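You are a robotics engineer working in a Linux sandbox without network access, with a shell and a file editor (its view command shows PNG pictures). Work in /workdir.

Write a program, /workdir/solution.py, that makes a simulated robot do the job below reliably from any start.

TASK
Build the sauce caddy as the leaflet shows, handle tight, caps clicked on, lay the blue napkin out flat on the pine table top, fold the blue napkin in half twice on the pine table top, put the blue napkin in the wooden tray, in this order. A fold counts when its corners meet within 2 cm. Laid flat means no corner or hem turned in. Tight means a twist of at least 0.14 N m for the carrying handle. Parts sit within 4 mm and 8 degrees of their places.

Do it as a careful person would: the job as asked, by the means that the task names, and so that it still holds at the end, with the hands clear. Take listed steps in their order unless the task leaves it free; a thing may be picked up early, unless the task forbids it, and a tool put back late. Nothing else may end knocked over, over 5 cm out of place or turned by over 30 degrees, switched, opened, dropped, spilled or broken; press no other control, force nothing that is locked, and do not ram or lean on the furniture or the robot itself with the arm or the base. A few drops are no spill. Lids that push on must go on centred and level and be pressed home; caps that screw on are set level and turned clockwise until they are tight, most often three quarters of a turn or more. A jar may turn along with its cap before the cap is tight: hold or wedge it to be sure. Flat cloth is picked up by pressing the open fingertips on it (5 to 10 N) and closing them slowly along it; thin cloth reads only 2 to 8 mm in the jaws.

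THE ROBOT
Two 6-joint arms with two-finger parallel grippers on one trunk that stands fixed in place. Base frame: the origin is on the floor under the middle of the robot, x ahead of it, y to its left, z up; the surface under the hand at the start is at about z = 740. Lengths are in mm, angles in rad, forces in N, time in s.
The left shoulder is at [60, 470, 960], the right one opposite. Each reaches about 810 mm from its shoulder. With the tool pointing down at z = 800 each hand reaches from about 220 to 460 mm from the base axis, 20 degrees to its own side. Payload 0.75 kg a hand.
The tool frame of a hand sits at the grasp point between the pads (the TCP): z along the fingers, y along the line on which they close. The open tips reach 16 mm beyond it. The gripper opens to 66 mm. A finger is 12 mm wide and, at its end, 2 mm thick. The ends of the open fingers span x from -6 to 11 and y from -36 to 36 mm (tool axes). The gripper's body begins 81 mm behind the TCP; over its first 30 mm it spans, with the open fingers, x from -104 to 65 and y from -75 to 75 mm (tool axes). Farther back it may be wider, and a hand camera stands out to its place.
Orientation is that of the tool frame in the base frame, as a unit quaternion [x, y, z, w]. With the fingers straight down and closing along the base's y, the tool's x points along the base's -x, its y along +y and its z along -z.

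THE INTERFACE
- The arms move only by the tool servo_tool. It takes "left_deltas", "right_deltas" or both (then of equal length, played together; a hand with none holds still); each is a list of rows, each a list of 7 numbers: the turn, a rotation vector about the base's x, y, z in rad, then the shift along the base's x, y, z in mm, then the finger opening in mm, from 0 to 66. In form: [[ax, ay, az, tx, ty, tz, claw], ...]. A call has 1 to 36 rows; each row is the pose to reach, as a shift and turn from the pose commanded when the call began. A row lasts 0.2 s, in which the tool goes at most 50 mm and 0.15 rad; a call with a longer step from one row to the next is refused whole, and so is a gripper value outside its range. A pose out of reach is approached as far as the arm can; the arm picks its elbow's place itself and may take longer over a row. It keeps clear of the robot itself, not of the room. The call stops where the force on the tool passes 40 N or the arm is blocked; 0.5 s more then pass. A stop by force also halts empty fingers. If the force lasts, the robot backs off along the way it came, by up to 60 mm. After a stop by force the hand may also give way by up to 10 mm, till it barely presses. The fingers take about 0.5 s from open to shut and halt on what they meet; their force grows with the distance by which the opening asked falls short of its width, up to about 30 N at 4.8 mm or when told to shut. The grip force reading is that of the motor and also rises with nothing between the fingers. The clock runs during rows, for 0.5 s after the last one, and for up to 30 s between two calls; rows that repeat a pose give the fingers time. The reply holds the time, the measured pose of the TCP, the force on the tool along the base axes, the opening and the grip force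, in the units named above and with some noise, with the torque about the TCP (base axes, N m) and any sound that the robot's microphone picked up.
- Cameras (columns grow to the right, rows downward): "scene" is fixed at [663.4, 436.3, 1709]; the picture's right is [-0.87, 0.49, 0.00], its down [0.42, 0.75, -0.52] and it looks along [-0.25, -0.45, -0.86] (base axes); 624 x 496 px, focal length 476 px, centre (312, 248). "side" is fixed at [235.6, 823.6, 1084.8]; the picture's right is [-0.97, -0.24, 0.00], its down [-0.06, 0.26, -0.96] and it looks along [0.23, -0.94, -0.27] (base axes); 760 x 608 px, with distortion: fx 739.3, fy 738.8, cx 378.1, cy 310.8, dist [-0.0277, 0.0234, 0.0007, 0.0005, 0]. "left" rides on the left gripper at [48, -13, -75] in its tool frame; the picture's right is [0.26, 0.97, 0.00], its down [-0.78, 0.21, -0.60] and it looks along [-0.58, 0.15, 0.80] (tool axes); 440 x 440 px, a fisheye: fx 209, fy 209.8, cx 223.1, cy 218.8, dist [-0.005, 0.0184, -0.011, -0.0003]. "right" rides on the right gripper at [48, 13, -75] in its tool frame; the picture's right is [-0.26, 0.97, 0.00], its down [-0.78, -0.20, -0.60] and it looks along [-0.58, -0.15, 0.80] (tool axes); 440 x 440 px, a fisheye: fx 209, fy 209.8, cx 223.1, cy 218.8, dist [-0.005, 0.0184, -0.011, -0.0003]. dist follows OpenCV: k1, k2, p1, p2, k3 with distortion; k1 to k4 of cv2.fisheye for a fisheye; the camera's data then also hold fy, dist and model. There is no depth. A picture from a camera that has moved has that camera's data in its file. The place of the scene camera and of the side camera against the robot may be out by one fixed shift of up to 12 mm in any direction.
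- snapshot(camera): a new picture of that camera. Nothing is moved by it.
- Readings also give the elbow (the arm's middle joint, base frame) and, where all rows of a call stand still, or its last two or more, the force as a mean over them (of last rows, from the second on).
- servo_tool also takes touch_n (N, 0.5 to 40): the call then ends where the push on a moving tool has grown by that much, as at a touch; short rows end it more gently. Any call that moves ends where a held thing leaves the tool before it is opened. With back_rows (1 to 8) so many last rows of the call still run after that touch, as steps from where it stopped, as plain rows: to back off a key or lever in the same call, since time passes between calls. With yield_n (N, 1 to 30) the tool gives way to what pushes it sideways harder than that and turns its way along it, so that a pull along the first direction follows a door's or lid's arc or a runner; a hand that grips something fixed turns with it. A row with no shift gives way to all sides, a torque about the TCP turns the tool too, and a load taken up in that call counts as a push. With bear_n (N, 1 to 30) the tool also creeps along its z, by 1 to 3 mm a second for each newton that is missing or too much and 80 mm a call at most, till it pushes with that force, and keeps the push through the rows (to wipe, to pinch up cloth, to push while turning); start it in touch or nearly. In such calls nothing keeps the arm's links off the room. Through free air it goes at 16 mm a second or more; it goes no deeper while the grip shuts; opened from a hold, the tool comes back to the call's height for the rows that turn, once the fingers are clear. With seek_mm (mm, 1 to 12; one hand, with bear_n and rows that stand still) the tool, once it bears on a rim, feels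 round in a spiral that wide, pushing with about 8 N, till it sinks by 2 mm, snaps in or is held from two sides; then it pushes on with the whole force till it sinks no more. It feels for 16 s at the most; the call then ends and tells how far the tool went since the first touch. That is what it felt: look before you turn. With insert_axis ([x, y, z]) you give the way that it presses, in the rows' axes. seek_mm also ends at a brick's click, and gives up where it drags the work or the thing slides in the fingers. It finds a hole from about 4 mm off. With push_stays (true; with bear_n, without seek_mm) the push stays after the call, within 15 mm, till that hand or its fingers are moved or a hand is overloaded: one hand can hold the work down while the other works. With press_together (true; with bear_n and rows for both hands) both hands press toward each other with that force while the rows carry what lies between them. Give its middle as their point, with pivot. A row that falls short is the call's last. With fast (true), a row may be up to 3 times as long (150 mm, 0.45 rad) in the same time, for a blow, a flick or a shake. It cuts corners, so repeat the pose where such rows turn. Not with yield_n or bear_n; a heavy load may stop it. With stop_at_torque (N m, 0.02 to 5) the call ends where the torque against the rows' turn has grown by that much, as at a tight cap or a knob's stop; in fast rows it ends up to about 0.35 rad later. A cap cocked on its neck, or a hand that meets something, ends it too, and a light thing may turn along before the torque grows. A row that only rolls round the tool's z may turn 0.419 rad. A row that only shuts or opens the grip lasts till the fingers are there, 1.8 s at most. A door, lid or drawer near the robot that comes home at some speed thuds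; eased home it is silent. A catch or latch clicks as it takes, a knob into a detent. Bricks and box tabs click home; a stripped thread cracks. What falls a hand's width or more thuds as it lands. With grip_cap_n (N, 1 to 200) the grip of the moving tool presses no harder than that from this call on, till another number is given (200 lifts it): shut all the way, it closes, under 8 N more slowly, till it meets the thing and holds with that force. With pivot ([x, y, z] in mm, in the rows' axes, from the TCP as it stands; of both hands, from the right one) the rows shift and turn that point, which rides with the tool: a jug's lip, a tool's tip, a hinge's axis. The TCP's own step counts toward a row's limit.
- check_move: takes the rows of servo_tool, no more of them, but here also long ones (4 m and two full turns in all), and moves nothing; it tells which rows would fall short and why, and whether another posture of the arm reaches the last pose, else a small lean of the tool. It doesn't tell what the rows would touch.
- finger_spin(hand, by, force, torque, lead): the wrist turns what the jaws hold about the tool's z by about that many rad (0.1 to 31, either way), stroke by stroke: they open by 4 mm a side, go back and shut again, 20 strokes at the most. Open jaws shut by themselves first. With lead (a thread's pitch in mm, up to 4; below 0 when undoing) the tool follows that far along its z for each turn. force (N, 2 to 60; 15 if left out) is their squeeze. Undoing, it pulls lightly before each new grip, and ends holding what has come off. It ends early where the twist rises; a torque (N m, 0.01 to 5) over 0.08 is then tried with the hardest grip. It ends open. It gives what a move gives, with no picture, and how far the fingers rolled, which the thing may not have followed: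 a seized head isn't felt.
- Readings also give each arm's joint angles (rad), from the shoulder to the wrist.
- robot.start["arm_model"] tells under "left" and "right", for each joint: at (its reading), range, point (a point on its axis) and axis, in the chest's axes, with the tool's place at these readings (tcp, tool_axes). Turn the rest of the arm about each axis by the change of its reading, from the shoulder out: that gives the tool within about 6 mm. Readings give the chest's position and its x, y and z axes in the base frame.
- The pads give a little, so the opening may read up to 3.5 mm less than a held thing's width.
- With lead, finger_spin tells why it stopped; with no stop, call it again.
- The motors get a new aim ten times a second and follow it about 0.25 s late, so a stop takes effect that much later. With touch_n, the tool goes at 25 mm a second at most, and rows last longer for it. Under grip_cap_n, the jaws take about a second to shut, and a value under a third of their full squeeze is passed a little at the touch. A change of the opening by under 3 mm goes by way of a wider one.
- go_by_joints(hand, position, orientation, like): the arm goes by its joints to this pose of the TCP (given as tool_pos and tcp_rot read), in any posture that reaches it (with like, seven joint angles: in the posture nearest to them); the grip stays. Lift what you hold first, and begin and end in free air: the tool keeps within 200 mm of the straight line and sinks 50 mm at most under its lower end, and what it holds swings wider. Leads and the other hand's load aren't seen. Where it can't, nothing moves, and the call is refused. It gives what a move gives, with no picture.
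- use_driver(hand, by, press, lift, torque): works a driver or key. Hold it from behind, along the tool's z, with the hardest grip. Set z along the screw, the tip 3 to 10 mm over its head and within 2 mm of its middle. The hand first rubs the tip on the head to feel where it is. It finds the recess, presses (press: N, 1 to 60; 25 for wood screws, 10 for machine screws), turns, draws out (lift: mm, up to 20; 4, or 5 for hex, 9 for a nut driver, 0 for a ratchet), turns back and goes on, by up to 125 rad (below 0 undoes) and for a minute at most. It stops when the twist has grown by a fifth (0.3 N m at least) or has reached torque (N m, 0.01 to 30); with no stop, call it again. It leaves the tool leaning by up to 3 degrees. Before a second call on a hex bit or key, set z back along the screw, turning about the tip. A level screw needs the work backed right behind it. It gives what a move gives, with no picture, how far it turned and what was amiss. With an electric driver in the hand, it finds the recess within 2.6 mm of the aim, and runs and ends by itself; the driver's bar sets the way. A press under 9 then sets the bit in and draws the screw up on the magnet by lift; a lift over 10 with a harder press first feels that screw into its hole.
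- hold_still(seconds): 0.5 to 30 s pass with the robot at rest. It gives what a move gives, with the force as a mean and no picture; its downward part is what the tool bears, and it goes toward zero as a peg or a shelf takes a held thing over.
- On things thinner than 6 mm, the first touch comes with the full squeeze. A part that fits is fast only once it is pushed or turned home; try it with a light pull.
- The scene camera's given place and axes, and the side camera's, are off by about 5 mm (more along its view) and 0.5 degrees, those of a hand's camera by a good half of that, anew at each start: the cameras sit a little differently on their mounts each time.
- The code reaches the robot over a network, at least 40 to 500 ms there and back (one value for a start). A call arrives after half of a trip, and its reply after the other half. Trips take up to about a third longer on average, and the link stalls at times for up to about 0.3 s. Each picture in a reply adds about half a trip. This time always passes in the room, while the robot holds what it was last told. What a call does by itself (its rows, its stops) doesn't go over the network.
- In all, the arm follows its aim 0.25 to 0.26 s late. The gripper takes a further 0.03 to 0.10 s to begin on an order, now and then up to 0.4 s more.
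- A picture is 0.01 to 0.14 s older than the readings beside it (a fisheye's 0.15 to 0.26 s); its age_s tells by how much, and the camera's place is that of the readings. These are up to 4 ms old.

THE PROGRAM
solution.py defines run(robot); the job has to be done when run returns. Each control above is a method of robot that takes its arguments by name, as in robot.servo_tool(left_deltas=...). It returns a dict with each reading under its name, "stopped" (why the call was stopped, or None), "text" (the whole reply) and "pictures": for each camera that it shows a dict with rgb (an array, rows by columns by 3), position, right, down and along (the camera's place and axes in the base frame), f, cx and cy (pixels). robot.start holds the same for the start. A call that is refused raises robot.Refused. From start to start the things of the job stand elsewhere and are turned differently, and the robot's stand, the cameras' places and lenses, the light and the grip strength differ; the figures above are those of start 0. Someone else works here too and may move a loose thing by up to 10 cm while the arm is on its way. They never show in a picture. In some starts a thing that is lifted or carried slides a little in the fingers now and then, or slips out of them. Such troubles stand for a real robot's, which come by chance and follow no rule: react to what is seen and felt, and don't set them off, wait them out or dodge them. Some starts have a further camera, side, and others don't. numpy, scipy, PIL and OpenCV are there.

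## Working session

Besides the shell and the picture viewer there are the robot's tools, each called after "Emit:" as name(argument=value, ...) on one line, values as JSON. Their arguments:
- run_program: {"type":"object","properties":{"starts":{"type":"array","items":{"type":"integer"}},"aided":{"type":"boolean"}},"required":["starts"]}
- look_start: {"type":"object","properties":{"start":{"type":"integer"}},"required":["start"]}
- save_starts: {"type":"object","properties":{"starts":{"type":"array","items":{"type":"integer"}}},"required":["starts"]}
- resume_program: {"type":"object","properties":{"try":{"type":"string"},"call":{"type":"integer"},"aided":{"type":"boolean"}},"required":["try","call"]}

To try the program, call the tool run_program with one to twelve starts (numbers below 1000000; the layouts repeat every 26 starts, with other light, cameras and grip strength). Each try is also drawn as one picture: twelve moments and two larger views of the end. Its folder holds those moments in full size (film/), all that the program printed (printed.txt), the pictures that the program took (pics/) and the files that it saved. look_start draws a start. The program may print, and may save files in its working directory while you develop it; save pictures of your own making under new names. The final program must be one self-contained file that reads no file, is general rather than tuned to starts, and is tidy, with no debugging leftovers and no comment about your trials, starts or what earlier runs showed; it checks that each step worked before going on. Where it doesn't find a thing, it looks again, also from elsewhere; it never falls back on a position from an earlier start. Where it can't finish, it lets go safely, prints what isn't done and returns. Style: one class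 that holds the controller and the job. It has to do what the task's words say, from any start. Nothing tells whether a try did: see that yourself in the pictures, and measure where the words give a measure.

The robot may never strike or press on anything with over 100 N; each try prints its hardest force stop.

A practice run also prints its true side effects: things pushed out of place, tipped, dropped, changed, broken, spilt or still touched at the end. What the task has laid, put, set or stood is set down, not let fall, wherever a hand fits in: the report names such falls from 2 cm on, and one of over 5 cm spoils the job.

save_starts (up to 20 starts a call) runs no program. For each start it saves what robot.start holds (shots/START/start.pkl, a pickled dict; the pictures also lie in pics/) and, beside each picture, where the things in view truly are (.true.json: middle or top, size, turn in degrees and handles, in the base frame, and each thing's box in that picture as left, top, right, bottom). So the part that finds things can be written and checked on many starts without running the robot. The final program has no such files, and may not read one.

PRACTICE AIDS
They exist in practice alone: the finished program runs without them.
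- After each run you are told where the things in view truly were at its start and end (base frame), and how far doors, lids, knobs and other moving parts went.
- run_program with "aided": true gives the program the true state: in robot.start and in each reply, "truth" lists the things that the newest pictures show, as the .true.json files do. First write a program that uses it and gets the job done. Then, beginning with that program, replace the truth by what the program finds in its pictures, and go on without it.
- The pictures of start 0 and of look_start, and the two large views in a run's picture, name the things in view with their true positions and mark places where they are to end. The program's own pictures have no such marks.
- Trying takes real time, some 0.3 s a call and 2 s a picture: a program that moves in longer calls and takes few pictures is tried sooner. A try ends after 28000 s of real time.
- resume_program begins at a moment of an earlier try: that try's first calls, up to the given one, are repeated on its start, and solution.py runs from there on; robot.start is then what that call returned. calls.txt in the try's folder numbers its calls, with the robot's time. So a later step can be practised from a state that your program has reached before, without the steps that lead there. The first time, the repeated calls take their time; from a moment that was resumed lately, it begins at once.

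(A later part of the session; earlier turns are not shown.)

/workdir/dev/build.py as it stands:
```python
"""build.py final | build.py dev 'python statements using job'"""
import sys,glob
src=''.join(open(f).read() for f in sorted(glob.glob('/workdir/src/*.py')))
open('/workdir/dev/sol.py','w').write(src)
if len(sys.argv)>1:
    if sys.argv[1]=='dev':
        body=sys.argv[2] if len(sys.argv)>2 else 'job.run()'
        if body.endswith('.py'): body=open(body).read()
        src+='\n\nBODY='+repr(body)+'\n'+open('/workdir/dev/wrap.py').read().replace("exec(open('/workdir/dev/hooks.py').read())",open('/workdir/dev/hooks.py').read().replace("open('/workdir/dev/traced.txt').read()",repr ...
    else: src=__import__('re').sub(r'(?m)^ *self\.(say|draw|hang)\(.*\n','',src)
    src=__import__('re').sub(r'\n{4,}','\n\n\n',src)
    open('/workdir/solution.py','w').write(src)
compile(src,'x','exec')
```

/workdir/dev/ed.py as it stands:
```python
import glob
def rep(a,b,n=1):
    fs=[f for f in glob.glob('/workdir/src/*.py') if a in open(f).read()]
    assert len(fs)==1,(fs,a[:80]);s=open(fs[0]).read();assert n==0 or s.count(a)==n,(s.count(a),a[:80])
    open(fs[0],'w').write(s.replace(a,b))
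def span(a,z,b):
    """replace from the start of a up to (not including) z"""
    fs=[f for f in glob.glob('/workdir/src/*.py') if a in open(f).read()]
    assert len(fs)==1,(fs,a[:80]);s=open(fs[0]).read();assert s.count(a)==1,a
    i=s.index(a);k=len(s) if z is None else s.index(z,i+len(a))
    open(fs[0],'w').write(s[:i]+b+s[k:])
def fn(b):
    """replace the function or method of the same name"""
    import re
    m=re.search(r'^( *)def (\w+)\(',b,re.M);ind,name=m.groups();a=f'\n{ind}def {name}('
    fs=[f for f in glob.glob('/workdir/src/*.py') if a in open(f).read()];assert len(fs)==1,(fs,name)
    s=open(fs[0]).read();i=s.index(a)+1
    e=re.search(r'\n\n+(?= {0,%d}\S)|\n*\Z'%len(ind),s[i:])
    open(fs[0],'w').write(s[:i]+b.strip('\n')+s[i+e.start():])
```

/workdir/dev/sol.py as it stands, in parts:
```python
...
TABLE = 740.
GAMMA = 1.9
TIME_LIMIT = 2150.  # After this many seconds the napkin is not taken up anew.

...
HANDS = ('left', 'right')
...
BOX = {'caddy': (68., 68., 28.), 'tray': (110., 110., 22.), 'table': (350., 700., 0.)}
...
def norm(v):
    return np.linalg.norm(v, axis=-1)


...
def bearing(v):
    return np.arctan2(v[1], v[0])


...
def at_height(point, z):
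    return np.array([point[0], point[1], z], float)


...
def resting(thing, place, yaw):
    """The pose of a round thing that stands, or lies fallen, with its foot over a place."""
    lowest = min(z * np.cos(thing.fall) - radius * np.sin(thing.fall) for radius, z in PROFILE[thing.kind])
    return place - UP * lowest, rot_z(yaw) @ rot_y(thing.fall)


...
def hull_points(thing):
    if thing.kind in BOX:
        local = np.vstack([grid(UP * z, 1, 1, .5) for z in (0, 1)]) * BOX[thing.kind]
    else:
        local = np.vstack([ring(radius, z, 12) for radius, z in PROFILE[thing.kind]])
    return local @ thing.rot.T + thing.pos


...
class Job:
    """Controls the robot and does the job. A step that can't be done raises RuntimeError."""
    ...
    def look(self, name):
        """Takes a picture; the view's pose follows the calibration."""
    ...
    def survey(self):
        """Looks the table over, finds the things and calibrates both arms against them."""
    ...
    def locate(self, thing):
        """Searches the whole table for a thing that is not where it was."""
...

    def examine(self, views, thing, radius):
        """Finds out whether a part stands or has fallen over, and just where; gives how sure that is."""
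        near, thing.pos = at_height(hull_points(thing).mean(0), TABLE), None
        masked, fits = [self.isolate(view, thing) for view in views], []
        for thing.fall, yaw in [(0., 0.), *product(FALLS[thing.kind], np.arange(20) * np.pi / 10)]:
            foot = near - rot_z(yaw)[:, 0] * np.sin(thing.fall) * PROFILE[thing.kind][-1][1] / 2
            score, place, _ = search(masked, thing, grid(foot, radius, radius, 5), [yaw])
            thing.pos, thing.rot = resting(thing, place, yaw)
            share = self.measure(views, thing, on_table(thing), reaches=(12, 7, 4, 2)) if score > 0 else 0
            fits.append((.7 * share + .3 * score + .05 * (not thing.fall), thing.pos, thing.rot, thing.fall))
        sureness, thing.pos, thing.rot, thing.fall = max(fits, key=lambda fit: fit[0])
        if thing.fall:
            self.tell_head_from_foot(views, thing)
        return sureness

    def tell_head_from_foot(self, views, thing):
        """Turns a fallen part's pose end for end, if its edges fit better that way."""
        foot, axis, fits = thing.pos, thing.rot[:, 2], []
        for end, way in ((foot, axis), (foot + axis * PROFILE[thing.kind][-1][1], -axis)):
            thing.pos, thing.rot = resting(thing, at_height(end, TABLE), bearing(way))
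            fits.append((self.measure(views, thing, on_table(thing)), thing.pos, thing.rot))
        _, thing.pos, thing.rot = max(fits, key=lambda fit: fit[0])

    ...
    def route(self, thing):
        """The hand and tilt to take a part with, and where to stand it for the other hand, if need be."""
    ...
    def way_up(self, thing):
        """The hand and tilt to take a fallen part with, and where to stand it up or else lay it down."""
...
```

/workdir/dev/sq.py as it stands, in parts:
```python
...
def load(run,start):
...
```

Emit:
run_program(starts=[104,108,110,116,117,118,120,121,122,123,125,320])

```text
start 104: the program ran to its end; ended at 1546 s after 727 calls; force stops 0; side effects: none; picture: runs/099_start104/film.png
truly, at the start (base frame, mm): sauce caddy middle [406.0, 265.0, 760.0], turned -23.0 degrees; red squeeze bottle middle [547.0, 212.0, 787.0], turned -126.0 degrees; yellow squeeze bottle middle [523.0, 109.0, 787.0], turned 123.0 degrees; green squeeze bottle middle [616.0, 304.0, 787.0], turned 75.0 degrees; salt shaker middle [754.0, -396.0, 778.0], turned 108.0 degrees; carrying handle middle [587.0, -167.0, 811.0], turned 38.0 degrees; red nozzle cap middle [348.0, -31.0, 756.0], turned 163.0 degrees; yellow nozzle cap middle [612.0, -5.0, 756.0], turned -83.0 degrees; green nozzle cap middle [533.0, 290.0, 756.0], turned 134.0 degrees; blue napkin middle [478.0, -108.0, 759.0], its own corners [[446.0, -89.0, 741.0], [471.0, -203.0, 743.0], [496.0, -9.0, 759.0], [458.0, -22.0, 740.0]], 22% lying open; pine table top top [590.0, -100.0, 740.0], turned 90.0 degrees; tray top [413.0, -430.0, 745.0], turned -114.0 degrees; wooden tray middle [413.0, -430.0, 751.0], turned -114.0 degrees
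truly, at the end (base frame, mm): sauce caddy middle [392.0, 448.0, 760.0], turned -26.0 degrees; red squeeze bottle middle [375.0, 497.0, 795.0], turned -29.0 degrees; yellow squeeze bottle middle [439.0, 463.0, 795.0], turned 14.0 degrees; green squeeze bottle middle [343.0, 431.0, 795.0], turned 114.0 degrees; salt shaker middle [407.0, 400.0, 786.0], turned -136.0 degrees; carrying handle middle [392.0, 448.0, 839.0], turned 92.0 degrees; red nozzle cap middle [375.0, 497.0, 848.0], turned 154.0 degrees; yellow nozzle cap middle [439.0, 463.0, 848.0], turned 167.0 degrees; green nozzle cap middle [343.0, 431.0, 848.0], turned 173.0 degrees; blue napkin middle [417.0, -427.0, 748.0], its own corners [[384.0, -334.0, 746.0], [381.0, -338.0, 746.0], [373.0, -340.0, 758.0], [373.0, -343.0, 761.0]], 25% lying open; pine table top top [590.0, -100.0, 740.0], turned 90.0 degrees; tray top [413.0, -430.0, 745.0], turned -114.0 degrees; wooden tray middle [413.0, -430.0, 751.0], turned -114.0 degrees
All done.

start 108: the program ran to its end; ended at 2372 s after 973 calls; force stops 0; side effects: none; picture: runs/099_start108/film.png
truly, at the start (base frame, mm): sauce caddy middle [366.0, 435.0, 760.0], turned -13.0 degrees; red squeeze bottle middle [309.0, 68.0, 787.0], turned -29.0 degrees; yellow squeeze bottle middle [285.0, 157.0, 787.0], turned 95.0 degrees; green squeeze bottle middle [340.0, 234.0, 787.0], turned -80.0 degrees; salt shaker middle [681.0, -361.0, 778.0], turned -99.0 degrees; carrying handle middle [546.0, -118.0, 811.0], turned -105.0 degrees; red nozzle cap middle [730.0, 300.0, 756.0], turned 151.0 degrees; yellow nozzle cap middle [389.0, 86.0, 756.0], turned -90.0 degrees; green nozzle cap middle [592.0, 240.0, 756.0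], turned 161.0 degrees; blue napkin middle [427.0, -75.0, 757.0], its own corners [[415.0, -29.0, 741.0], [399.0, -149.0, 740.0], [437.0, -146.0, 741.0], [475.0, 57.0, 741.0]], 31% lying open; pine table top top [540.0, -50.0, 740.0], turned 90.0 degrees; tray top [435.0, -369.0, 745.0], turned -105.0 degrees; wooden tray middle [435.0, -369.0, 751.0], turned -105.0 degrees; leaflet middle [736.0, -53.0, 873.0], turned -89.0 degrees
truly, at the end (base frame, mm): sauce caddy middle [368.0, 437.0, 760.0], turned -12.0 degrees; red squeeze bottle middle [339.0, 480.0, 795.0], turned -26.0 degrees; yellow squeeze bottle middle [410.0, 465.0, 795.0], turned 170.0 degrees; green squeeze bottle middle [324.0, 411.0, 795.0], turned -7.0 degrees; salt shaker middle [396.0, 394.0, 786.0], turned 60.0 degrees; carrying handle middle [368.0, 437.0, 839.0], turned -27.0 degrees; red nozzle cap middle [339.0, 480.0, 848.0], turned 77.0 degrees; yellow nozzle cap middle [410.0, 465.0, 848.0], turned -178.0 degrees; green nozzle cap middle [324.0, 411.0, 848.0], turned -161.0 degrees; blue napkin middle [433.0, -401.0, 749.0], its own corners [[357.0, -333.0, 746.0], [356.0, -337.0, 752.0], [357.0, -344.0, 753.0], [365.0, -341.0, 757.0]], 25% lying open; pine table top top [540.0, -50.0, 740.0], turned 90.0 degrees; tray top [437.0, -384.0, 745.0], turned -98.0 degrees; wooden tray middle [437.0, -384.0, 751.0], turned -98.0 degrees
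All done.

start 110: the program ran to its end; ended at 1724 s after 803 calls; force stops 0; side effects: none; picture: runs/099_start110/film.png
truly, at the start (base frame, mm): sauce caddy middle [332.0, 147.0, 760.0], turned 0.0 degrees; red squeeze bottle middle [508.0, 284.0, 787.0], turned 77.0 degrees; yellow squeeze bottle middle [372.0, 290.0, 787.0], turned 173.0 degrees; green squeeze bottle middle [746.0, 416.0, 787.0], turned 117.0 degrees; salt shaker middle [458.0, -160.0, 778.0], turned 164.0 degrees; carrying handle middle [676.0, -158.0, 811.0], turned -141.0 degrees; red nozzle cap middle [356.0, 431.0, 756.0], turned 18.0 degrees; yellow nozzle cap middle [642.0, 122.0, 756.0], turned -143.0 degrees; green nozzle cap middle [588.0, -18.0, 756.0], turned 115.0 degrees; blue napkin middle [461.0, 52.0, 760.0], its own corners [[459.0, 68.0, 741.0], [435.0, -57.0, 743.0], [431.0, 90.0, 774.0], [502.0, 148.0, 741.0]], 23% lying open; pine table top top [590.0, 0.0, 740.0], turned 90.0 degrees; tray top [535.0, -458.0, 745.0], turned 94.0 degrees
truly, at the end (base frame, mm): sauce caddy middle [493.0, 497.0, 760.0], turned -1.0 degrees; red squeeze bottle middle [456.0, 534.0, 795.0], turned 63.0 degrees; yellow squeeze bottle middle [528.0, 532.0, 795.0], turned 76.0 degrees; green squeeze bottle middle [455.0, 462.0, 795.0], turned 167.0 degrees; salt shaker middle [529.0, 460.0, 786.0], turned -22.0 degrees; carrying handle middle [493.0, 497.0, 839.0], turned -159.0 degrees; red nozzle cap middle [456.0, 534.0, 848.0], turned -72.0 degrees; yellow nozzle cap middle [528.0, 532.0, 848.0], turned 135.0 degrees; green nozzle cap middle [455.0, 462.0, 848.0], turned -173.0 degrees; blue napkin middle [538.0, -472.0, 750.0], its own corners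 [[454.0, -429.0, 746.0], [462.0, -412.0, 754.0], [454.0, -411.0, 746.0], [463.0, -421.0, 750.0]], 25% lying open; pine table top top [590.0, 0.0, 740.0], turned 90.0 degrees; tray top [535.0, -458.0, 745.0], turned 94.0 degrees; wooden tray middle [535.0, -458.0, 751.0], turned 94.0 degrees
All done.

start 116: the program ran to its end; ended at 797 s after 355 calls; force stops 1, the hardest at 40 N; side effects: none; picture: runs/099_start116/film.png
truly, at the start (base frame, mm): sauce caddy middle [385.0, 264.0, 760.0], turned 43.0 degrees; red squeeze bottle middle [612.0, 162.0, 787.0], turned 177.0 degrees; yellow squeeze bottle middle [553.0, 280.0, 787.0], turned -71.0 degrees; green squeeze bottle middle [577.0, 383.0, 787.0], turned -167.0 degrees; salt shaker middle [680.0, -348.0, 778.0], turned -66.0 degrees; carrying handle middle [568.0, -151.0, 811.0], turned 57.0 degrees; red nozzle cap middle [363.0, -67.0, 756.0], turned -46.0 degrees; yellow nozzle cap middle [518.0, 54.0, 756.0], turned -111.0 degrees; green nozzle cap middle [568.0, -37.0, 756.0], turned 127.0 degrees; blue napkin middle [478.0, -90.0, 759.0], its own corners [[439.0, -83.0, 745.0], [450.0, -179.0, 742.0], [446.0, -17.0, 769.0], [460.0, -2.0, 741.0]], 19% lying open; pine table top top [590.0, -100.0, 740.0], turned 90.0 degrees; tray top [399.0, -343.0, 745.0], turned -6.0 degrees; wooden tray middle [399.0, -343.0, 751.0], turned -6.0 degrees
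truly, at the end (base frame, mm): sauce caddy middle [393.0, 448.0, 760.0], turned 43.0 degrees; salt shaker middle [445.0, 445.0, 786.0], turned 135.0 degrees; carrying handle middle [393.0, 448.0, 839.0], turned 108.0 degrees; red nozzle cap middle [342.0, 450.0, 848.0], turned 10.0 degrees; blue napkin middle [446.0, 989.0, 759.0], its own corners [[398.0, 980.0, 760.0], [437.0, 1020.0, 741.0], [380.0, 968.0, 741.0], [444.0, 1002.0, 756.0]], 24% lying open; pine table top top [590.0, -100.0, 740.0], turned 90.0 degrees; tray top [399.0, -343.0, 745.0], turned -6.0 degrees; wooden tray middle [399.0, -343.0, 751.0], turned -6.0 degrees
truly, parts that move: pizza box left front ear turns from 90 (shut) to 0 (open) degrees: -0 at the start, -0 to -0 on the way, -0 at the end; pizza box inner wall turns from 90 (shut) to 0 (open) degrees: -0 at the start, -0 to -0 on the way, -0 at the end; pizza box wall top turns from 90 (shut) to 0 (open) degrees: -0 at the start, -0 to -0 on the way, -0 at the end
Trouble: the napkin is not to be found.
Trouble: no hand can get at the napkin.
Trouble: no hand can get at the napkin.
Not done: lay the napkin flat; fold it in half; fold it in half again; put it in the tray.

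start 117: the program ran to its end; ended at 2066 s after 964 calls; force stops 0; side effects: none; picture: runs/099_start117/film.png
truly, at the start (base frame, mm): sauce caddy middle [386.0, 182.0, 760.0], turned -30.0 degrees; red squeeze bottle middle [573.0, -59.0, 787.0], turned 173.0 degrees; yellow squeeze bottle middle [657.0, 458.0, 787.0], turned -124.0 degrees; green squeeze bottle middle [619.0, 74.0, 787.0], turned -65.0 degrees; salt shaker middle [418.0, -170.0, 778.0], turned -167.0 degrees; carrying handle middle [593.0, -425.0, 811.0], turned -85.0 degrees; red nozzle cap middle [562.0, 370.0, 756.0], turned 42.0 degrees; yellow nozzle cap middle [533.0, 42.0, 756.0], turned -20.0 degrees; green nozzle cap middle [528.0, 172.0, 756.0], turned 79.0 degrees; blue napkin middle [450.0, -38.0, 764.0], its own corners [[436.0, -11.0, 747.0], [447.0, -109.0, 741.0], [426.0, 11.0, 788.0], [436.0, 69.0, 741.0]], 18% lying open; pine table top top [590.0, -50.0, 740.0], turned 90.0 degrees; tray top [426.0, -433.0, 745.0], turned -80.0 degrees
truly, at the end (base frame, mm): sauce caddy middle [392.0, 477.0, 760.0], turned -38.0 degrees; red squeeze bottle middle [385.0, 529.0, 795.0], turned 120.0 degrees; yellow squeeze bottle middle [442.0, 485.0, 795.0], turned 75.0 degrees; green squeeze bottle middle [340.0, 472.0, 795.0], turned -46.0 degrees; salt shaker middle [399.0, 426.0, 786.0], turned -4.0 degrees; carrying handle middle [392.0, 477.0, 839.0], turned -24.0 degrees; red nozzle cap middle [385.0, 529.0, 848.0], turned -28.0 degrees; yellow nozzle cap middle [442.0, 485.0, 848.0], turned -93.0 degrees; green nozzle cap middle [340.0, 472.0, 848.0], turned 104.0 degrees; blue napkin middle [421.0, -427.0, 748.0], its own corners [[469.0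, -352.0, 767.0], [462.0, -343.0, 755.0], [472.0, -341.0, 749.0], [473.0, -340.0, 746.0]], 26% lying open; pine table top top [590.0, -50.0, 740.0], turned 90.0 degrees; tray top [426.0, -433.0, 745.0], turned -80.0 degrees; wooden tray middle [426.0, -433.0, 751.0], turned -80.0 degrees
All done.

start 118: the program ran to its end; ended at 109 s after 48 calls; force stops 0; side effects: none; picture: runs/099_start118/film.png
truly, at the start (base frame, mm): sauce caddy middle [391.0, 381.0, 760.0], turned 90.0 degrees; red squeeze bottle middle [310.0, 147.0, 787.0], turned 15.0 degrees; yellow squeeze bottle middle [574.0, 395.0, 787.0], turned -29.0 degrees; green squeeze bottle middle [592.0, 273.0, 787.0], turned 32.0 degrees; salt shaker middle [577.0, -10.0, 778.0], turned 149.0 degrees; carrying handle middle [319.0, -113.0, 811.0], turned 15.0 degrees; red nozzle cap middle [653.0, 418.0, 756.0], turned 121.0 degrees; yellow nozzle cap middle [528.0, 206.0, 756.0], turned -79.0 degrees; green nozzle cap middle [529.0, 97.0, 756.0], turned 78.0 degrees; blue napkin middle [485.0, -38.0, 758.0], its own corners [[450.0, -38.0, 752.0], [460.0, -127.0, 742.0], [442.0, 30.0, 770.0], [485.0, 47.0, 740.0]], 19% lying open; pine table top top [590.0, 0.0, 740.0], turned 90.0 degrees; tray top [474.0, -403.0, 745.0], turned -86.0 degrees
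truly, at the end (base frame, mm): sauce caddy middle [391.0, 381.0, 760.0], turned 90.0 degrees; red squeeze bottle middle [310.0, 147.0, 787.0], turned 15.0 degrees; yellow squeeze bottle middle [574.0, 395.0, 787.0], turned -29.0 degrees; green squeeze bottle middle [592.0, 273.0, 787.0], turned 32.0 degrees; salt shaker middle [577.0, -10.0, 778.0], turned 149.0 degrees; carrying handle middle [317.0, -110.0, 811.0], turned 14.0 degrees; red nozzle cap middle [653.0, 418.0, 756.0], turned 121.0 degrees; yellow nozzle cap middle [528.0, 206.0, 756.0], turned -79.0 degrees; green nozzle cap middle [529.0, 97.0, 756.0], turned 78.0 degrees; blue napkin middle [485.0, -38.0, 758.0], its own corners [[450.0, -38.0, 752.0], [460.0, -127.0, 742.0], [442.0, 30.0, 770.0], [485.0, 47.0, 740.0]], 19% lying open; pine table top top [590.0, 0.0, 740.0], turned 90.0 degrees; tray top [474.0, -403.0, 745.0], turned -86.0 degrees; wooden tray middle [474.0, -403.0, 751.0], turned -86.0 degrees
Trouble: no hand can get at the handle.
Trouble: no hand can get at the handle.
Trouble: no hand can get at the handle.
Trouble: not fitted: handle.
Not done: build the sauce caddy; lay the napkin flat; fold it in half; fold it in half again; put it in the tray.

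start 120: the program ran to its end; ended at 1200 s after 547 calls; force stops 0; side effects: none; picture: runs/099_start120/film.png
truly, at the start (base frame, mm): sauce caddy middle [363.0, 178.0, 760.0], turned -6.0 degrees; red squeeze bottle middle [610.0, 235.0, 787.0], turned -6.0 degrees; yellow squeeze bottle middle [580.0, 150.0, 787.0], turned 103.0 degrees; green squeeze bottle middle [587.0, 63.0, 787.0], turned 111.0 degrees; salt shaker middle [685.0, -239.0, 778.0], turned 22.0 degrees; carrying handle middle [588.0, -113.0, 811.0], turned 143.0 degrees; red nozzle cap middle [523.0, 303.0, 756.0], turned 91.0 degrees; yellow nozzle cap middle [390.0, 41.0, 756.0], turned 170.0 degrees; green nozzle cap middle [410.0, -54.0, 756.0], turned 94.0 degrees; blue napkin middle [473.0, -130.0, 762.0], its own corners [[444.0, -110.0, 749.0], [445.0, -211.0, 743.0], [453.0, -119.0, 787.0], [476.0, -27.0, 741.0]], 20% lying open; pine table top top [590.0, -100.0, 740.0], turned 90.0 degrees; tray top [456.0, -428.0, 745.0], turned -122.0 degrees
truly, at the end (base frame, mm): sauce caddy middle [393.0, 446.0, 760.0], turned -13.0 degrees; red squeeze bottle middle [365.0, 489.0, 795.0], turned -37.0 degrees; yellow squeeze bottle middle [435.0, 473.0, 795.0], turned -14.0 degrees; green squeeze bottle middle [348.0, 420.0, 795.0], turned -154.0 degrees; salt shaker middle [420.0, 403.0, 786.0], turned -164.0 degrees; carrying handle middle [393.0, 446.0, 839.0], turned 178.0 degrees; red nozzle cap middle [365.0, 489.0, 848.0], turned 51.0 degrees; yellow nozzle cap middle [435.0, 473.0, 848.0], turned 74.0 degrees; green nozzle cap middle [348.0, 420.0, 848.0], turned -176.0 degrees; blue napkin middle [440.0, -435.0, 750.0], its own corners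 [[406.0, -342.0, 746.0], [402.0, -362.0, 757.0], [391.0, -352.0, 760.0], [408.0, -344.0, 750.0]], 25% lying open; pine table top top [590.0, -100.0, 740.0], turned 90.0 degrees; tray top [449.0, -422.0, 745.0], turned -122.0 degrees; wooden tray middle [449.0, -422.0, 751.0], turned -122.0 degrees
All done.

start 121: the program ran to its end; ended at 2025 s after 924 calls; force stops 0; side effects: none; picture: runs/099_start121/film.png
truly, at the start (base frame, mm): sauce caddy middle [441.0, 328.0, 760.0], turned -90.0 degrees; red squeeze bottle middle [591.0, 390.0, 787.0], turned 53.0 degrees; yellow squeeze bottle middle [397.0, 54.0, 787.0], turned 6.0 degrees; green squeeze bottle middle [538.0, 40.0, 787.0], turned -92.0 degrees; salt shaker middle [475.0, -187.0, 778.0], turned -69.0 degrees; carrying handle middle [572.0, -95.0, 811.0], turned 30.0 degrees; red nozzle cap middle [462.0, 111.0, 756.0], turned 157.0 degrees; yellow nozzle cap middle [560.0, 100.0, 756.0], turned 163.0 degrees; green nozzle cap middle [617.0, 69.0, 756.0], turned 116.0 degrees; blue napkin middle [466.0, -13.0, 764.0], its own corners [[432.0, 18.0, 741.0], [469.0, -99.0, 743.0], [468.0, -44.0, 780.0], [473.0, 97.0, 741.0]], 20% lying open; pine table top top [590.0, -50.0, 740.0], turned 90.0 degrees; tray top [548.0, -403.0, 745.0], turned 157.0 degrees
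truly, at the end (base frame, mm): sauce caddy middle [392.0, 480.0, 760.0], turned -95.0 degrees; red squeeze bottle middle [430.0, 512.0, 795.0], turned -80.0 degrees; yellow squeeze bottle middle [424.0, 441.0, 795.0], turned -174.0 degrees; green squeeze bottle middle [358.0, 520.0, 795.0], turned -99.0 degrees; salt shaker middle [353.0, 446.0, 786.0], turned 83.0 degrees; carrying handle middle [392.0, 480.0, 839.0], turned 82.0 degrees; red nozzle cap middle [430.0, 512.0, 848.0], turned 115.0 degrees; yellow nozzle cap middle [424.0, 441.0, 848.0], turned -32.0 degrees; green nozzle cap middle [358.0, 520.0, 848.0], turned 85.0 degrees; blue napkin middle [557.0, -401.0, 748.0], its own corners [[516.0, -330.0, 748.0], [536.0, -319.0, 746.0], [547.0, -295.0, 746.0], [520.0, -307.0, 758.0]], 29% lying open; pine table top top [590.0, -50.0, 740.0], turned 90.0 degrees; tray top [544.0, -390.0, 745.0], turned 157.0 degrees
Not done: put it in the tray.

start 122: the program ran to its end; ended at 1242 s after 561 calls; force stops 0; side effects: none; picture: runs/099_start122/film.png
truly, at the start (base frame, mm): sauce caddy middle [338.0, 195.0, 760.0], turned -87.0 degrees; red squeeze bottle middle [340.0, 18.0, 787.0], turned -5.0 degrees; yellow squeeze bottle middle [548.0, 317.0, 787.0], turned -73.0 degrees; green squeeze bottle middle [497.0, 211.0, 787.0], turned -137.0 degrees; salt shaker middle [541.0, -206.0, 778.0], turned 96.0 degrees; carrying handle middle [477.0, -239.0, 811.0], turned -106.0 degrees; red nozzle cap middle [502.0, 35.0, 756.0], turned -5.0 degrees; yellow nozzle cap middle [313.0, -102.0, 756.0], turned -50.0 degrees; green nozzle cap middle [555.0, -134.0, 756.0], turned -28.0 degrees; blue napkin middle [428.0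, -140.0, 759.0], its own corners [[389.0, -133.0, 745.0], [400.0, -229.0, 742.0], [396.0, -67.0, 769.0], [410.0, -52.0, 741.0]], 19% lying open; pine table top top [540.0, -150.0, 740.0], turned 90.0 degrees; tray top [613.0, -490.0, 745.0], turned -71.0 degrees
truly, at the end (base frame, mm): sauce caddy middle [383.0, 400.0, 760.0], turned -88.0 degrees; red squeeze bottle middle [416.0, 436.0, 795.0], turned -68.0 degrees; yellow squeeze bottle middle [419.0, 366.0, 795.0], turned 59.0 degrees; green squeeze bottle middle [345.0, 435.0, 795.0], turned -140.0 degrees; salt shaker middle [347.0, 362.0, 786.0], turned 103.0 degrees; carrying handle middle [383.0, 400.0, 839.0], turned -21.0 degrees; red nozzle cap middle [416.0, 436.0, 848.0], turned -85.0 degrees; yellow nozzle cap middle [419.0, 366.0, 848.0], turned 147.0 degrees; green nozzle cap middle [345.0, 435.0, 848.0], turned 31.0 degrees; blue napkin middle [606.0, -495.0, 749.0], its own corners [[641.0, -404.0, 747.0], [645.0, -405.0, 746.0], [646.0, -405.0, 746.0], [638.0, -406.0, 753.0]], 25% lying open; pine table top top [540.0, -150.0, 740.0], turned 90.0 degrees; tray top [613.0, -490.0, 745.0], turned -71.0 degrees
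All done.

start 123: the program ran to its end; ended at 1931 s after 892 calls; force stops 0; side effects: none; picture: runs/099_start123/film.png
truly, at the start (base frame, mm): sauce caddy middle [386.0, 328.0, 760.0], turned -64.0 degrees; red squeeze bottle middle [336.0, -7.0, 787.0], turned 41.0 degrees; yellow squeeze bottle middle [586.0, 157.0, 787.0], turned 135.0 degrees; green squeeze bottle middle [597.0, 318.0, 787.0], turned -34.0 degrees; salt shaker middle [469.0, -132.0, 778.0], turned 126.0 degrees; carrying handle middle [388.0, -152.0, 811.0], turned 141.0 degrees; red nozzle cap middle [564.0, 459.0, 756.0], turned -58.0 degrees; yellow nozzle cap middle [406.0, 58.0, 756.0], turned -43.0 degrees; green nozzle cap middle [647.0, 389.0, 756.0], turned 81.0 degrees; blue napkin middle [482.0, 43.0, 764.0], its own corners [[476.0, 72.0, 741.0], [425.0, -59.0, 743.0], [431.0, 64.0, 766.0], [548.0, 130.0, 741.0]], 23% lying open; pine table top top [590.0, 0.0, 740.0], turned 90.0 degrees; tray top [409.0, -306.0, 745.0], turned -89.0 degrees; wooden tray middle [409.0, -306.0, 751.0], turned -89.0 degrees; leaflet middle [790.0, 185.0, 873.0], turned -91.0 degrees
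truly, at the end (base frame, mm): sauce caddy middle [392.0, 478.0, 760.0], turned -66.0 degrees; red squeeze bottle middle [409.0, 525.0, 795.0], turned -10.0 degrees; yellow squeeze bottle middle [439.0, 459.0, 795.0], turned -49.0 degrees; green squeeze bottle middle [344.0, 496.0, 795.0], turned -32.0 degrees; salt shaker middle [374.0, 431.0, 786.0], turned -96.0 degrees; carrying handle middle [392.0, 478.0, 839.0], turned -169.0 degrees; red nozzle cap middle [409.0, 525.0, 848.0], turned 176.0 degrees; yellow nozzle cap middle [439.0, 459.0, 848.0], turned 128.0 degrees; green nozzle cap middle [344.0, 496.0, 848.0], turned 81.0 degrees; blue napkin middle [390.0, -289.0, 749.0], its own corners [[433.0, -199.0, 746.0], [443.0, -219.0, 752.0], [437.0, -200.0, 753.0], [439.0, -202.0, 746.0]], 25% lying open; pine table top top [590.0, 0.0, 740.0], turned 90.0 degrees; tray top [415.0, -291.0, 745.0], turned -89.0 degrees
All done.

start 125: the program ran to its end; ended at 1279 s after 534 calls; force stops 0; side effects: none; picture: runs/099_start125/film.png
truly, at the start (base frame, mm): sauce caddy middle [356.0, 178.0, 760.0], turned 96.0 degrees; red squeeze bottle middle [483.0, 232.0, 787.0], turned 59.0 degrees; yellow squeeze bottle middle [425.0, 345.0, 787.0], turned 21.0 degrees; green squeeze bottle middle [591.0, 224.0, 787.0], turned 6.0 degrees; salt shaker middle [616.0, -339.0, 778.0], turned 141.0 degrees; carrying handle middle [478.0, -255.0, 811.0], turned 2.0 degrees; red nozzle cap middle [550.0, 70.0, 756.0], turned -59.0 degrees; yellow nozzle cap middle [627.0, 327.0, 756.0], turned 100.0 degrees; green nozzle cap middle [386.0, -1.0, 756.0], turned -176.0 degrees; blue napkin middle [478.0, -1.0, 760.0], its own corners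 [[436.0, 13.0, 741.0], [462.0, -84.0, 743.0], [498.0, 87.0, 762.0], [475.0, 89.0, 741.0]], 21% lying open; pine table top top [590.0, -50.0, 740.0], turned 90.0 degrees; tray top [387.0, -413.0, 745.0], turned -91.0 degrees; wooden tray middle [387.0, -413.0, 751.0], turned -91.0 degrees; leaflet middle [779.0, -63.0, 873.0], turned -96.0 degrees
truly, at the end (base frame, mm): sauce caddy middle [393.0, 496.0, 760.0], turned 93.0 degrees; red squeeze bottle middle [358.0, 458.0, 795.0], turned 133.0 degrees; yellow squeeze bottle middle [354.0, 530.0, 795.0], turned 7.0 degrees; green squeeze bottle middle [430.0, 463.0, 795.0], turned 165.0 degrees; salt shaker middle [428.0, 535.0, 786.0], turned 163.0 degrees; carrying handle middle [393.0, 496.0, 839.0], turned 48.0 degrees; red nozzle cap middle [358.0, 458.0, 848.0], turned -22.0 degrees; yellow nozzle cap middle [354.0, 530.0, 848.0], turned 85.0 degrees; green nozzle cap middle [430.0, 463.0, 848.0], turned -18.0 degrees; blue napkin middle [372.0, -419.0, 749.0], its own corners [[432.0, -346.0, 747.0], [444.0, -345.0, 746.0], [447.0, -353.0, 756.0], [428.0, -347.0, 751.0]], 26% lying open; pine table top top [590.0, -50.0, 740.0], turned 90.0 degrees; tray top [388.0, -413.0, 745.0], turned -91.0 degrees; wooden tray middle [388.0, -413.0, 751.0], turned -91.0 degrees
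All done.

start 320: the program ran to its end; ended at 141 s after 63 calls; force stops 0; side effects: none; picture: runs/099_start320/film.png
truly, at the start (base frame, mm): sauce caddy middle [387.0, 189.0, 760.0], turned 14.0 degrees; red squeeze bottle middle [521.0, 262.0, 787.0], turned -5.0 degrees; yellow squeeze bottle middle [565.0, 385.0, 787.0], turned -21.0 degrees; green squeeze bottle middle [473.0, 333.0, 787.0], turned -176.0 degrees; salt shaker middle [587.0, -340.0, 778.0], turned 22.0 degrees; carrying handle middle [523.0, -261.0, 811.0], turned -173.0 degrees; red nozzle cap middle [544.0, 456.0, 756.0], turned 23.0 degrees; yellow nozzle cap middle [427.0, 426.0, 756.0], turned -20.0 degrees; green nozzle cap middle [573.0, -16.0, 756.0], turned -116.0 degrees; blue napkin middle [447.0, -52.0, 761.0], its own corners [[450.0, -18.0, 741.0], [419.0, -131.0, 742.0], [411.0, -1.0, 741.0], [507.0, 41.0, 740.0]], 19% lying open; pine table top top [590.0, 0.0, 740.0], turned 90.0 degrees; tray top [377.0, -354.0, 745.0], turned -91.0 degrees; wooden tray middle [377.0, -354.0, 751.0], turned -91.0 degrees
truly, at the end (base frame, mm): sauce caddy middle [387.0, 189.0, 760.0], turned 14.0 degrees; red squeeze bottle middle [521.0, 262.0, 787.0], turned -5.0 degrees; yellow squeeze bottle middle [565.0, 385.0, 787.0], turned -21.0 degrees; green squeeze bottle middle [473.0, 333.0, 787.0], turned -176.0 degrees; salt shaker middle [587.0, -340.0, 778.0], turned 22.0 degrees; carrying handle middle [396.0, 185.0, 776.0], turned 160.0 degrees; red nozzle cap middle [544.0, 456.0, 756.0], turned 23.0 degrees; yellow nozzle cap middle [427.0, 426.0, 756.0], turned -20.0 degrees; green nozzle cap middle [573.0, -16.0, 756.0], turned -116.0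 degrees; blue napkin middle [447.0, -52.0, 761.0], its own corners [[450.0, -18.0, 741.0], [419.0, -131.0, 742.0], [411.0, -1.0, 741.0], [507.0, 41.0, 740.0]], 19% lying open; pine table top top [590.0, 0.0, 740.0], turned 90.0 degrees; tray top [377.0, -354.0, 745.0], turned -91.0 degrees; wooden tray middle [377.0, -354.0, 751.0], turned -91.0 degrees
Trouble: no hand can get at the handle.
Trouble: no hand can get at the handle.
Trouble: no hand can get at the handle.
Trouble: not fitted: handle.
Not done: build the sauce caddy; lay the napkin flat; fold it in half; fold it in half again; put it in the tray.
```

```bash
cd /workdir/runs; tail -24 099_start118/calls.txt | cut -c1-160; tail -26 099_start320/calls.txt | cut -c1-160; ls 099_start118/pics | tail -12; grep -n -i "stop\|force" 099_start116/calls.txt | tail -8 | cut -c1-220; tail -3 099_start116/calls.txt | cut -c1-200
```

```text
25 37.7 s servo_tool
26 37.7 s snapshot
27 37.9 s snapshot
28 58.6 s servo_tool
29 66.4 s servo_tool
30 66.4 s snapshot
31 75.7 s servo_tool
32 75.7 s snapshot
33 77.2 s servo_tool
34 77.2 s snapshot
35 78.7 s servo_tool
36 80.3 s servo_tool
37 82.7 s servo_tool
38 82.7 s snapshot
39 84.5 s servo_tool
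40 86.5 s servo_tool
41 92.9 s servo_tool
42 93.0 s snapshot
43 93.1 s snapshot
44 95.6 s servo_tool
45 95.7 s snapshot
46 101.5 s servo_tool
47 101.6 s snapshot
48 108.8 s servo_tool
38 83.4 s snapshot
39 85.1 s servo_tool
40 86.7 s servo_tool
41 88.4 s servo_tool
42 90.5 s servo_tool
43 97.1 s servo_tool
44 102.7 s servo_tool
45 102.9 s snapshot
46 104.8 s servo_tool
47 105.0 s snapshot
48 106.7 s servo_tool
49 108.4 s servo_tool
50 110.6 s servo_tool
51 110.8 s snapshot
52 113.5 s servo_tool
53 113.7 s snapshot
54 115.8 s servo_tool
55 117.9 s servo_tool
56 121.8 s servo_tool
57 122.1 s snapshot
58 122.4 s snapshot
59 127.5 s servo_tool
60 127.7 s snapshot
61 133.9 s servo_tool
62 134.2 s snapshot
63 140.8 s servo_tool
041_left.json
041_left.png
046_left.json
046_left.png
051_scene.json
051_scene.png
052_side.json
052_side.png
054_left.json
054_left.png
057_left.json
057_left.png
353 785.7 s servo_tool
354 790.3 s servo_tool
355 797.0 s servo_tool
```

View /workdir/runs/099_start116/film.png

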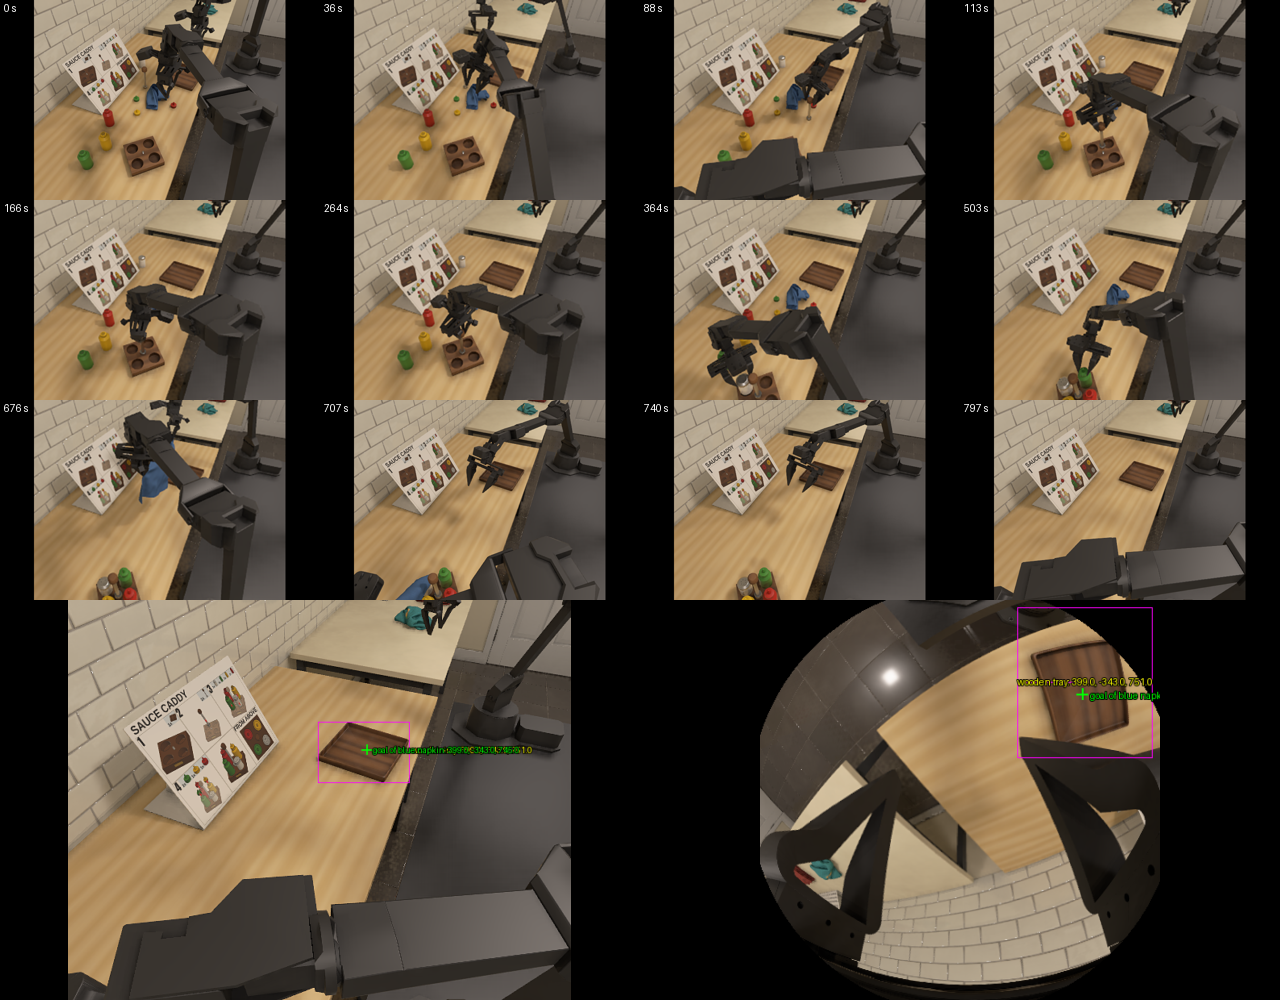

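View /workdir/runs/099_start118/film.png

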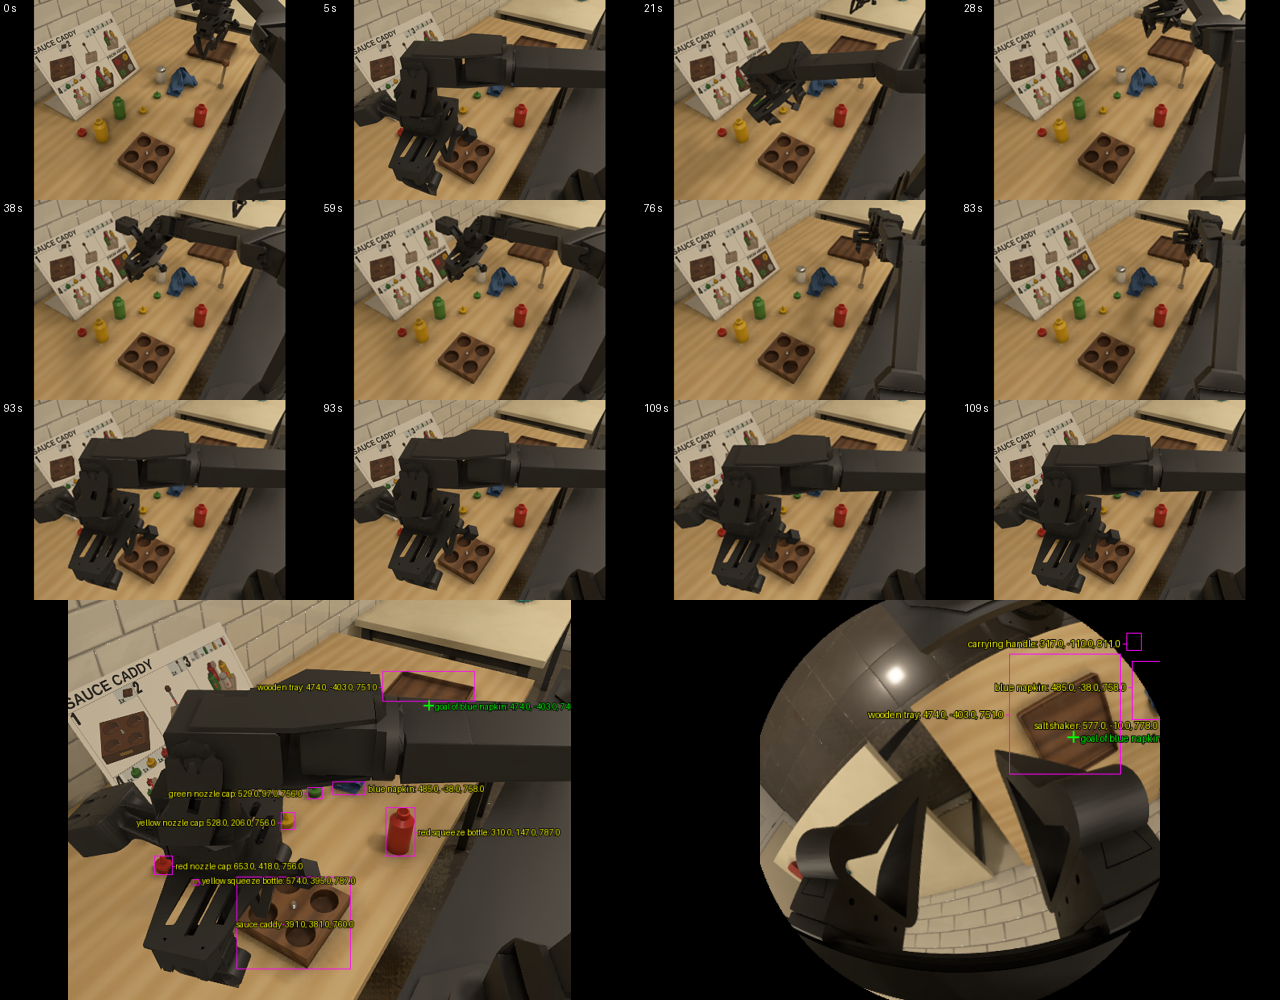

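View /workdir/runs/099_start320/film.png

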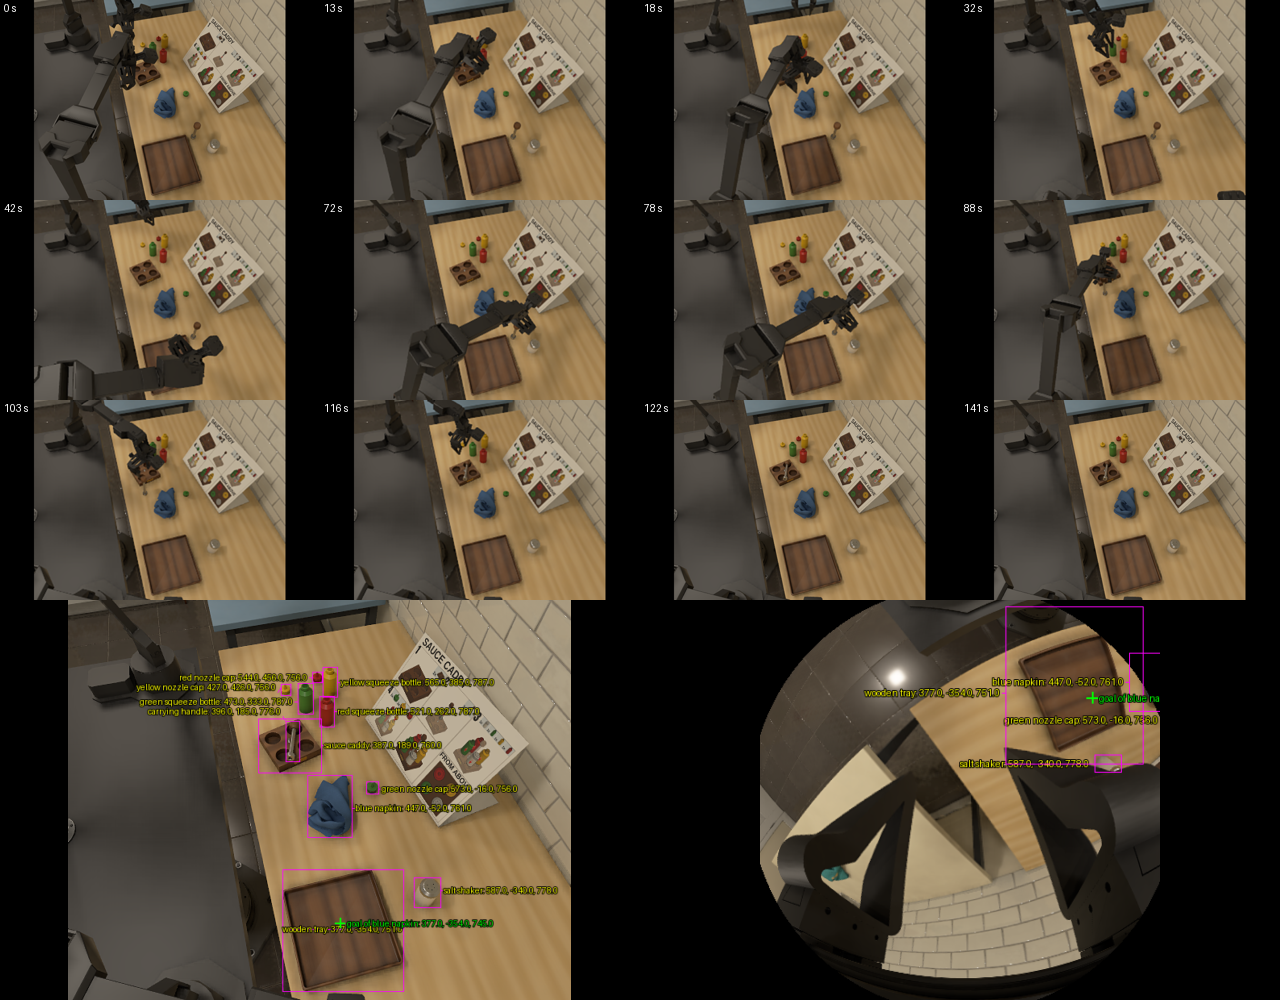

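```bash
cd /workdir/dev; cp -r ../src src_bak26; python3 - <<'E'
from ed import *
rep('''    def examine(self, views, thing, radius):''','''    def examine(self, views, thing, radius, level=TABLE):''')
rep("near, thing.pos = at_height(hull_points(thing).mean(0), TABLE), None","near, thing.pos = at_height(hull_points(thing).mean(0), level), None")
rep('''            self.tell_head_from_foot(views, thing)
''','''            self.tell_head_from_foot(views, thing, level)
            caddy = self.things['caddy']
            if level == TABLE and caddy.pos is not None and norm(hull_points(thing).mean(0) - caddy.pos) < 60:
                return self.examine(views, thing, 60, TABLE + BOX['caddy'][2] - 3)
''')
rep("def tell_head_from_foot(self, views, thing):","def tell_head_from_foot(self, views, thing, level):")
rep("resting(thing, at_height(end, TABLE), bearing(way))","resting(thing, at_height(end, level), bearing(way))")
rep("TIME_LIMIT = 2150.","TIME_LIMIT = 4500.")
E
python3 build.py; cat > q9.py <<'E'
import os;os.environ['OMP_NUM_THREADS']=os.environ['OPENBLAS_NUM_THREADS']='1'
import sys,glob,json,pickle
from sol import *
cv2.setNumThreads(1)
F=sorted(glob.glob(f'/workdir/runs/099_start{sys.argv[1]}/pics/*.png'))
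cam=lambda f:f[:-4].split('_')[-1]
pic=lambda f:{**json.load(open(f[:-3]+'json')),'rgb':cv2.imread(f)[...,::-1].copy()}
r0=pickle.load(open('/workdir/runs/098_start80/rec.pkl','rb'))[2]
Q=[f for f in F if '/000_' not in f]
class R:
    Refused=KeyError
    start={**r0,'pictures':{cam(f):r0['pictures'][cam(f)] if cam(f) in HANDS else pic(f) for f in Q[:3]+Q[3:5]}}
    def snapshot(s,camera):
        f=next(f for f in Q if cam(f)==camera);Q.remove(f)
        return {'pictures':{camera:pic(f)},'text':'',**{h+'_finger_gap':j.arms[h].gap for h in HANDS}}
j=Job(R());j.follow=j.park=j.find_plate=lambda *a,**k:None
j.survey();t=j.things['handle'];print(sys.argv[1],t.pos,[os.path.basename(f) for f in F[-6:]])
for a in j.arms.values():a.gap=66.
Q[:]=F[-4:]
def la(p,_):print(sys.argv[1],'look at',p.round());return [j.look(cam(Q[0]))]
j.look_at=la;ex=j.examine
def e(*a):r=ex(*a);print(sys.argv[1],'ex',round(r,2),t.pos.round(),t.fall,hull_points(t).mean(0).round());return r
j.examine=e
j.locate(t);print(sys.argv[1],j.way_up(t) if t.fall else j.route(t))
E
(timeout 70 python3 q9.py 118 2>&1 | tail -14) & timeout 70 python3 q9.py 320 2>&1 | tail -14; wait
```

```text
118 look at [377. 599. 740.]
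118 ex 0.39 [409. 496. 740.] 0.0 [409. 496. 821.]
118 look at [409. 496. 821.]
118 ex 0.47 [470. 451. 752.] 1.546 [389. 447. 754.]
Traceback (most recent call last):
  File "/workdir/dev/q9.py", line 24, in <module>
    j.locate(t);print(sys.argv[1],j.way_up(t) if t.fall else j.route(t))
                                  ~~~~~~~~^^^
  File "/workdir/dev/sol.py", line 1787, in way_up
    return self.cheapest(options, thing)
           ~~~~~~~~~~~~~^^^^^^^^^^^^^^^^
  File "/workdir/dev/sol.py", line 1793, in cheapest
    raise RuntimeError(f'no hand can get at the {thing.name}')
RuntimeError: no hand can get at the handle
320 look at [344.  43. 740.]
320 ex 0.56 [361. 142. 740.] 0.0 [361. 142. 821.]
320 look at [361. 142. 821.]
320 ex 0.52 [311. 245. 752.] 1.546 [335. 168. 754.]
Traceback (most recent call last):
  File "/workdir/dev/q9.py", line 24, in <module>
    j.locate(t);print(sys.argv[1],j.way_up(t) if t.fall else j.route(t))
                                  ~~~~~~~~^^^
  File "/workdir/dev/sol.py", line 1787, in way_up
    return self.cheapest(options, thing)
           ~~~~~~~~~~~~~^^^^^^^^^^^^^^^^
  File "/workdir/dev/sol.py", line 1793, in cheapest
    raise RuntimeError(f'no hand can get at the {thing.name}')
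RuntimeError: no hand can get at the handle
```

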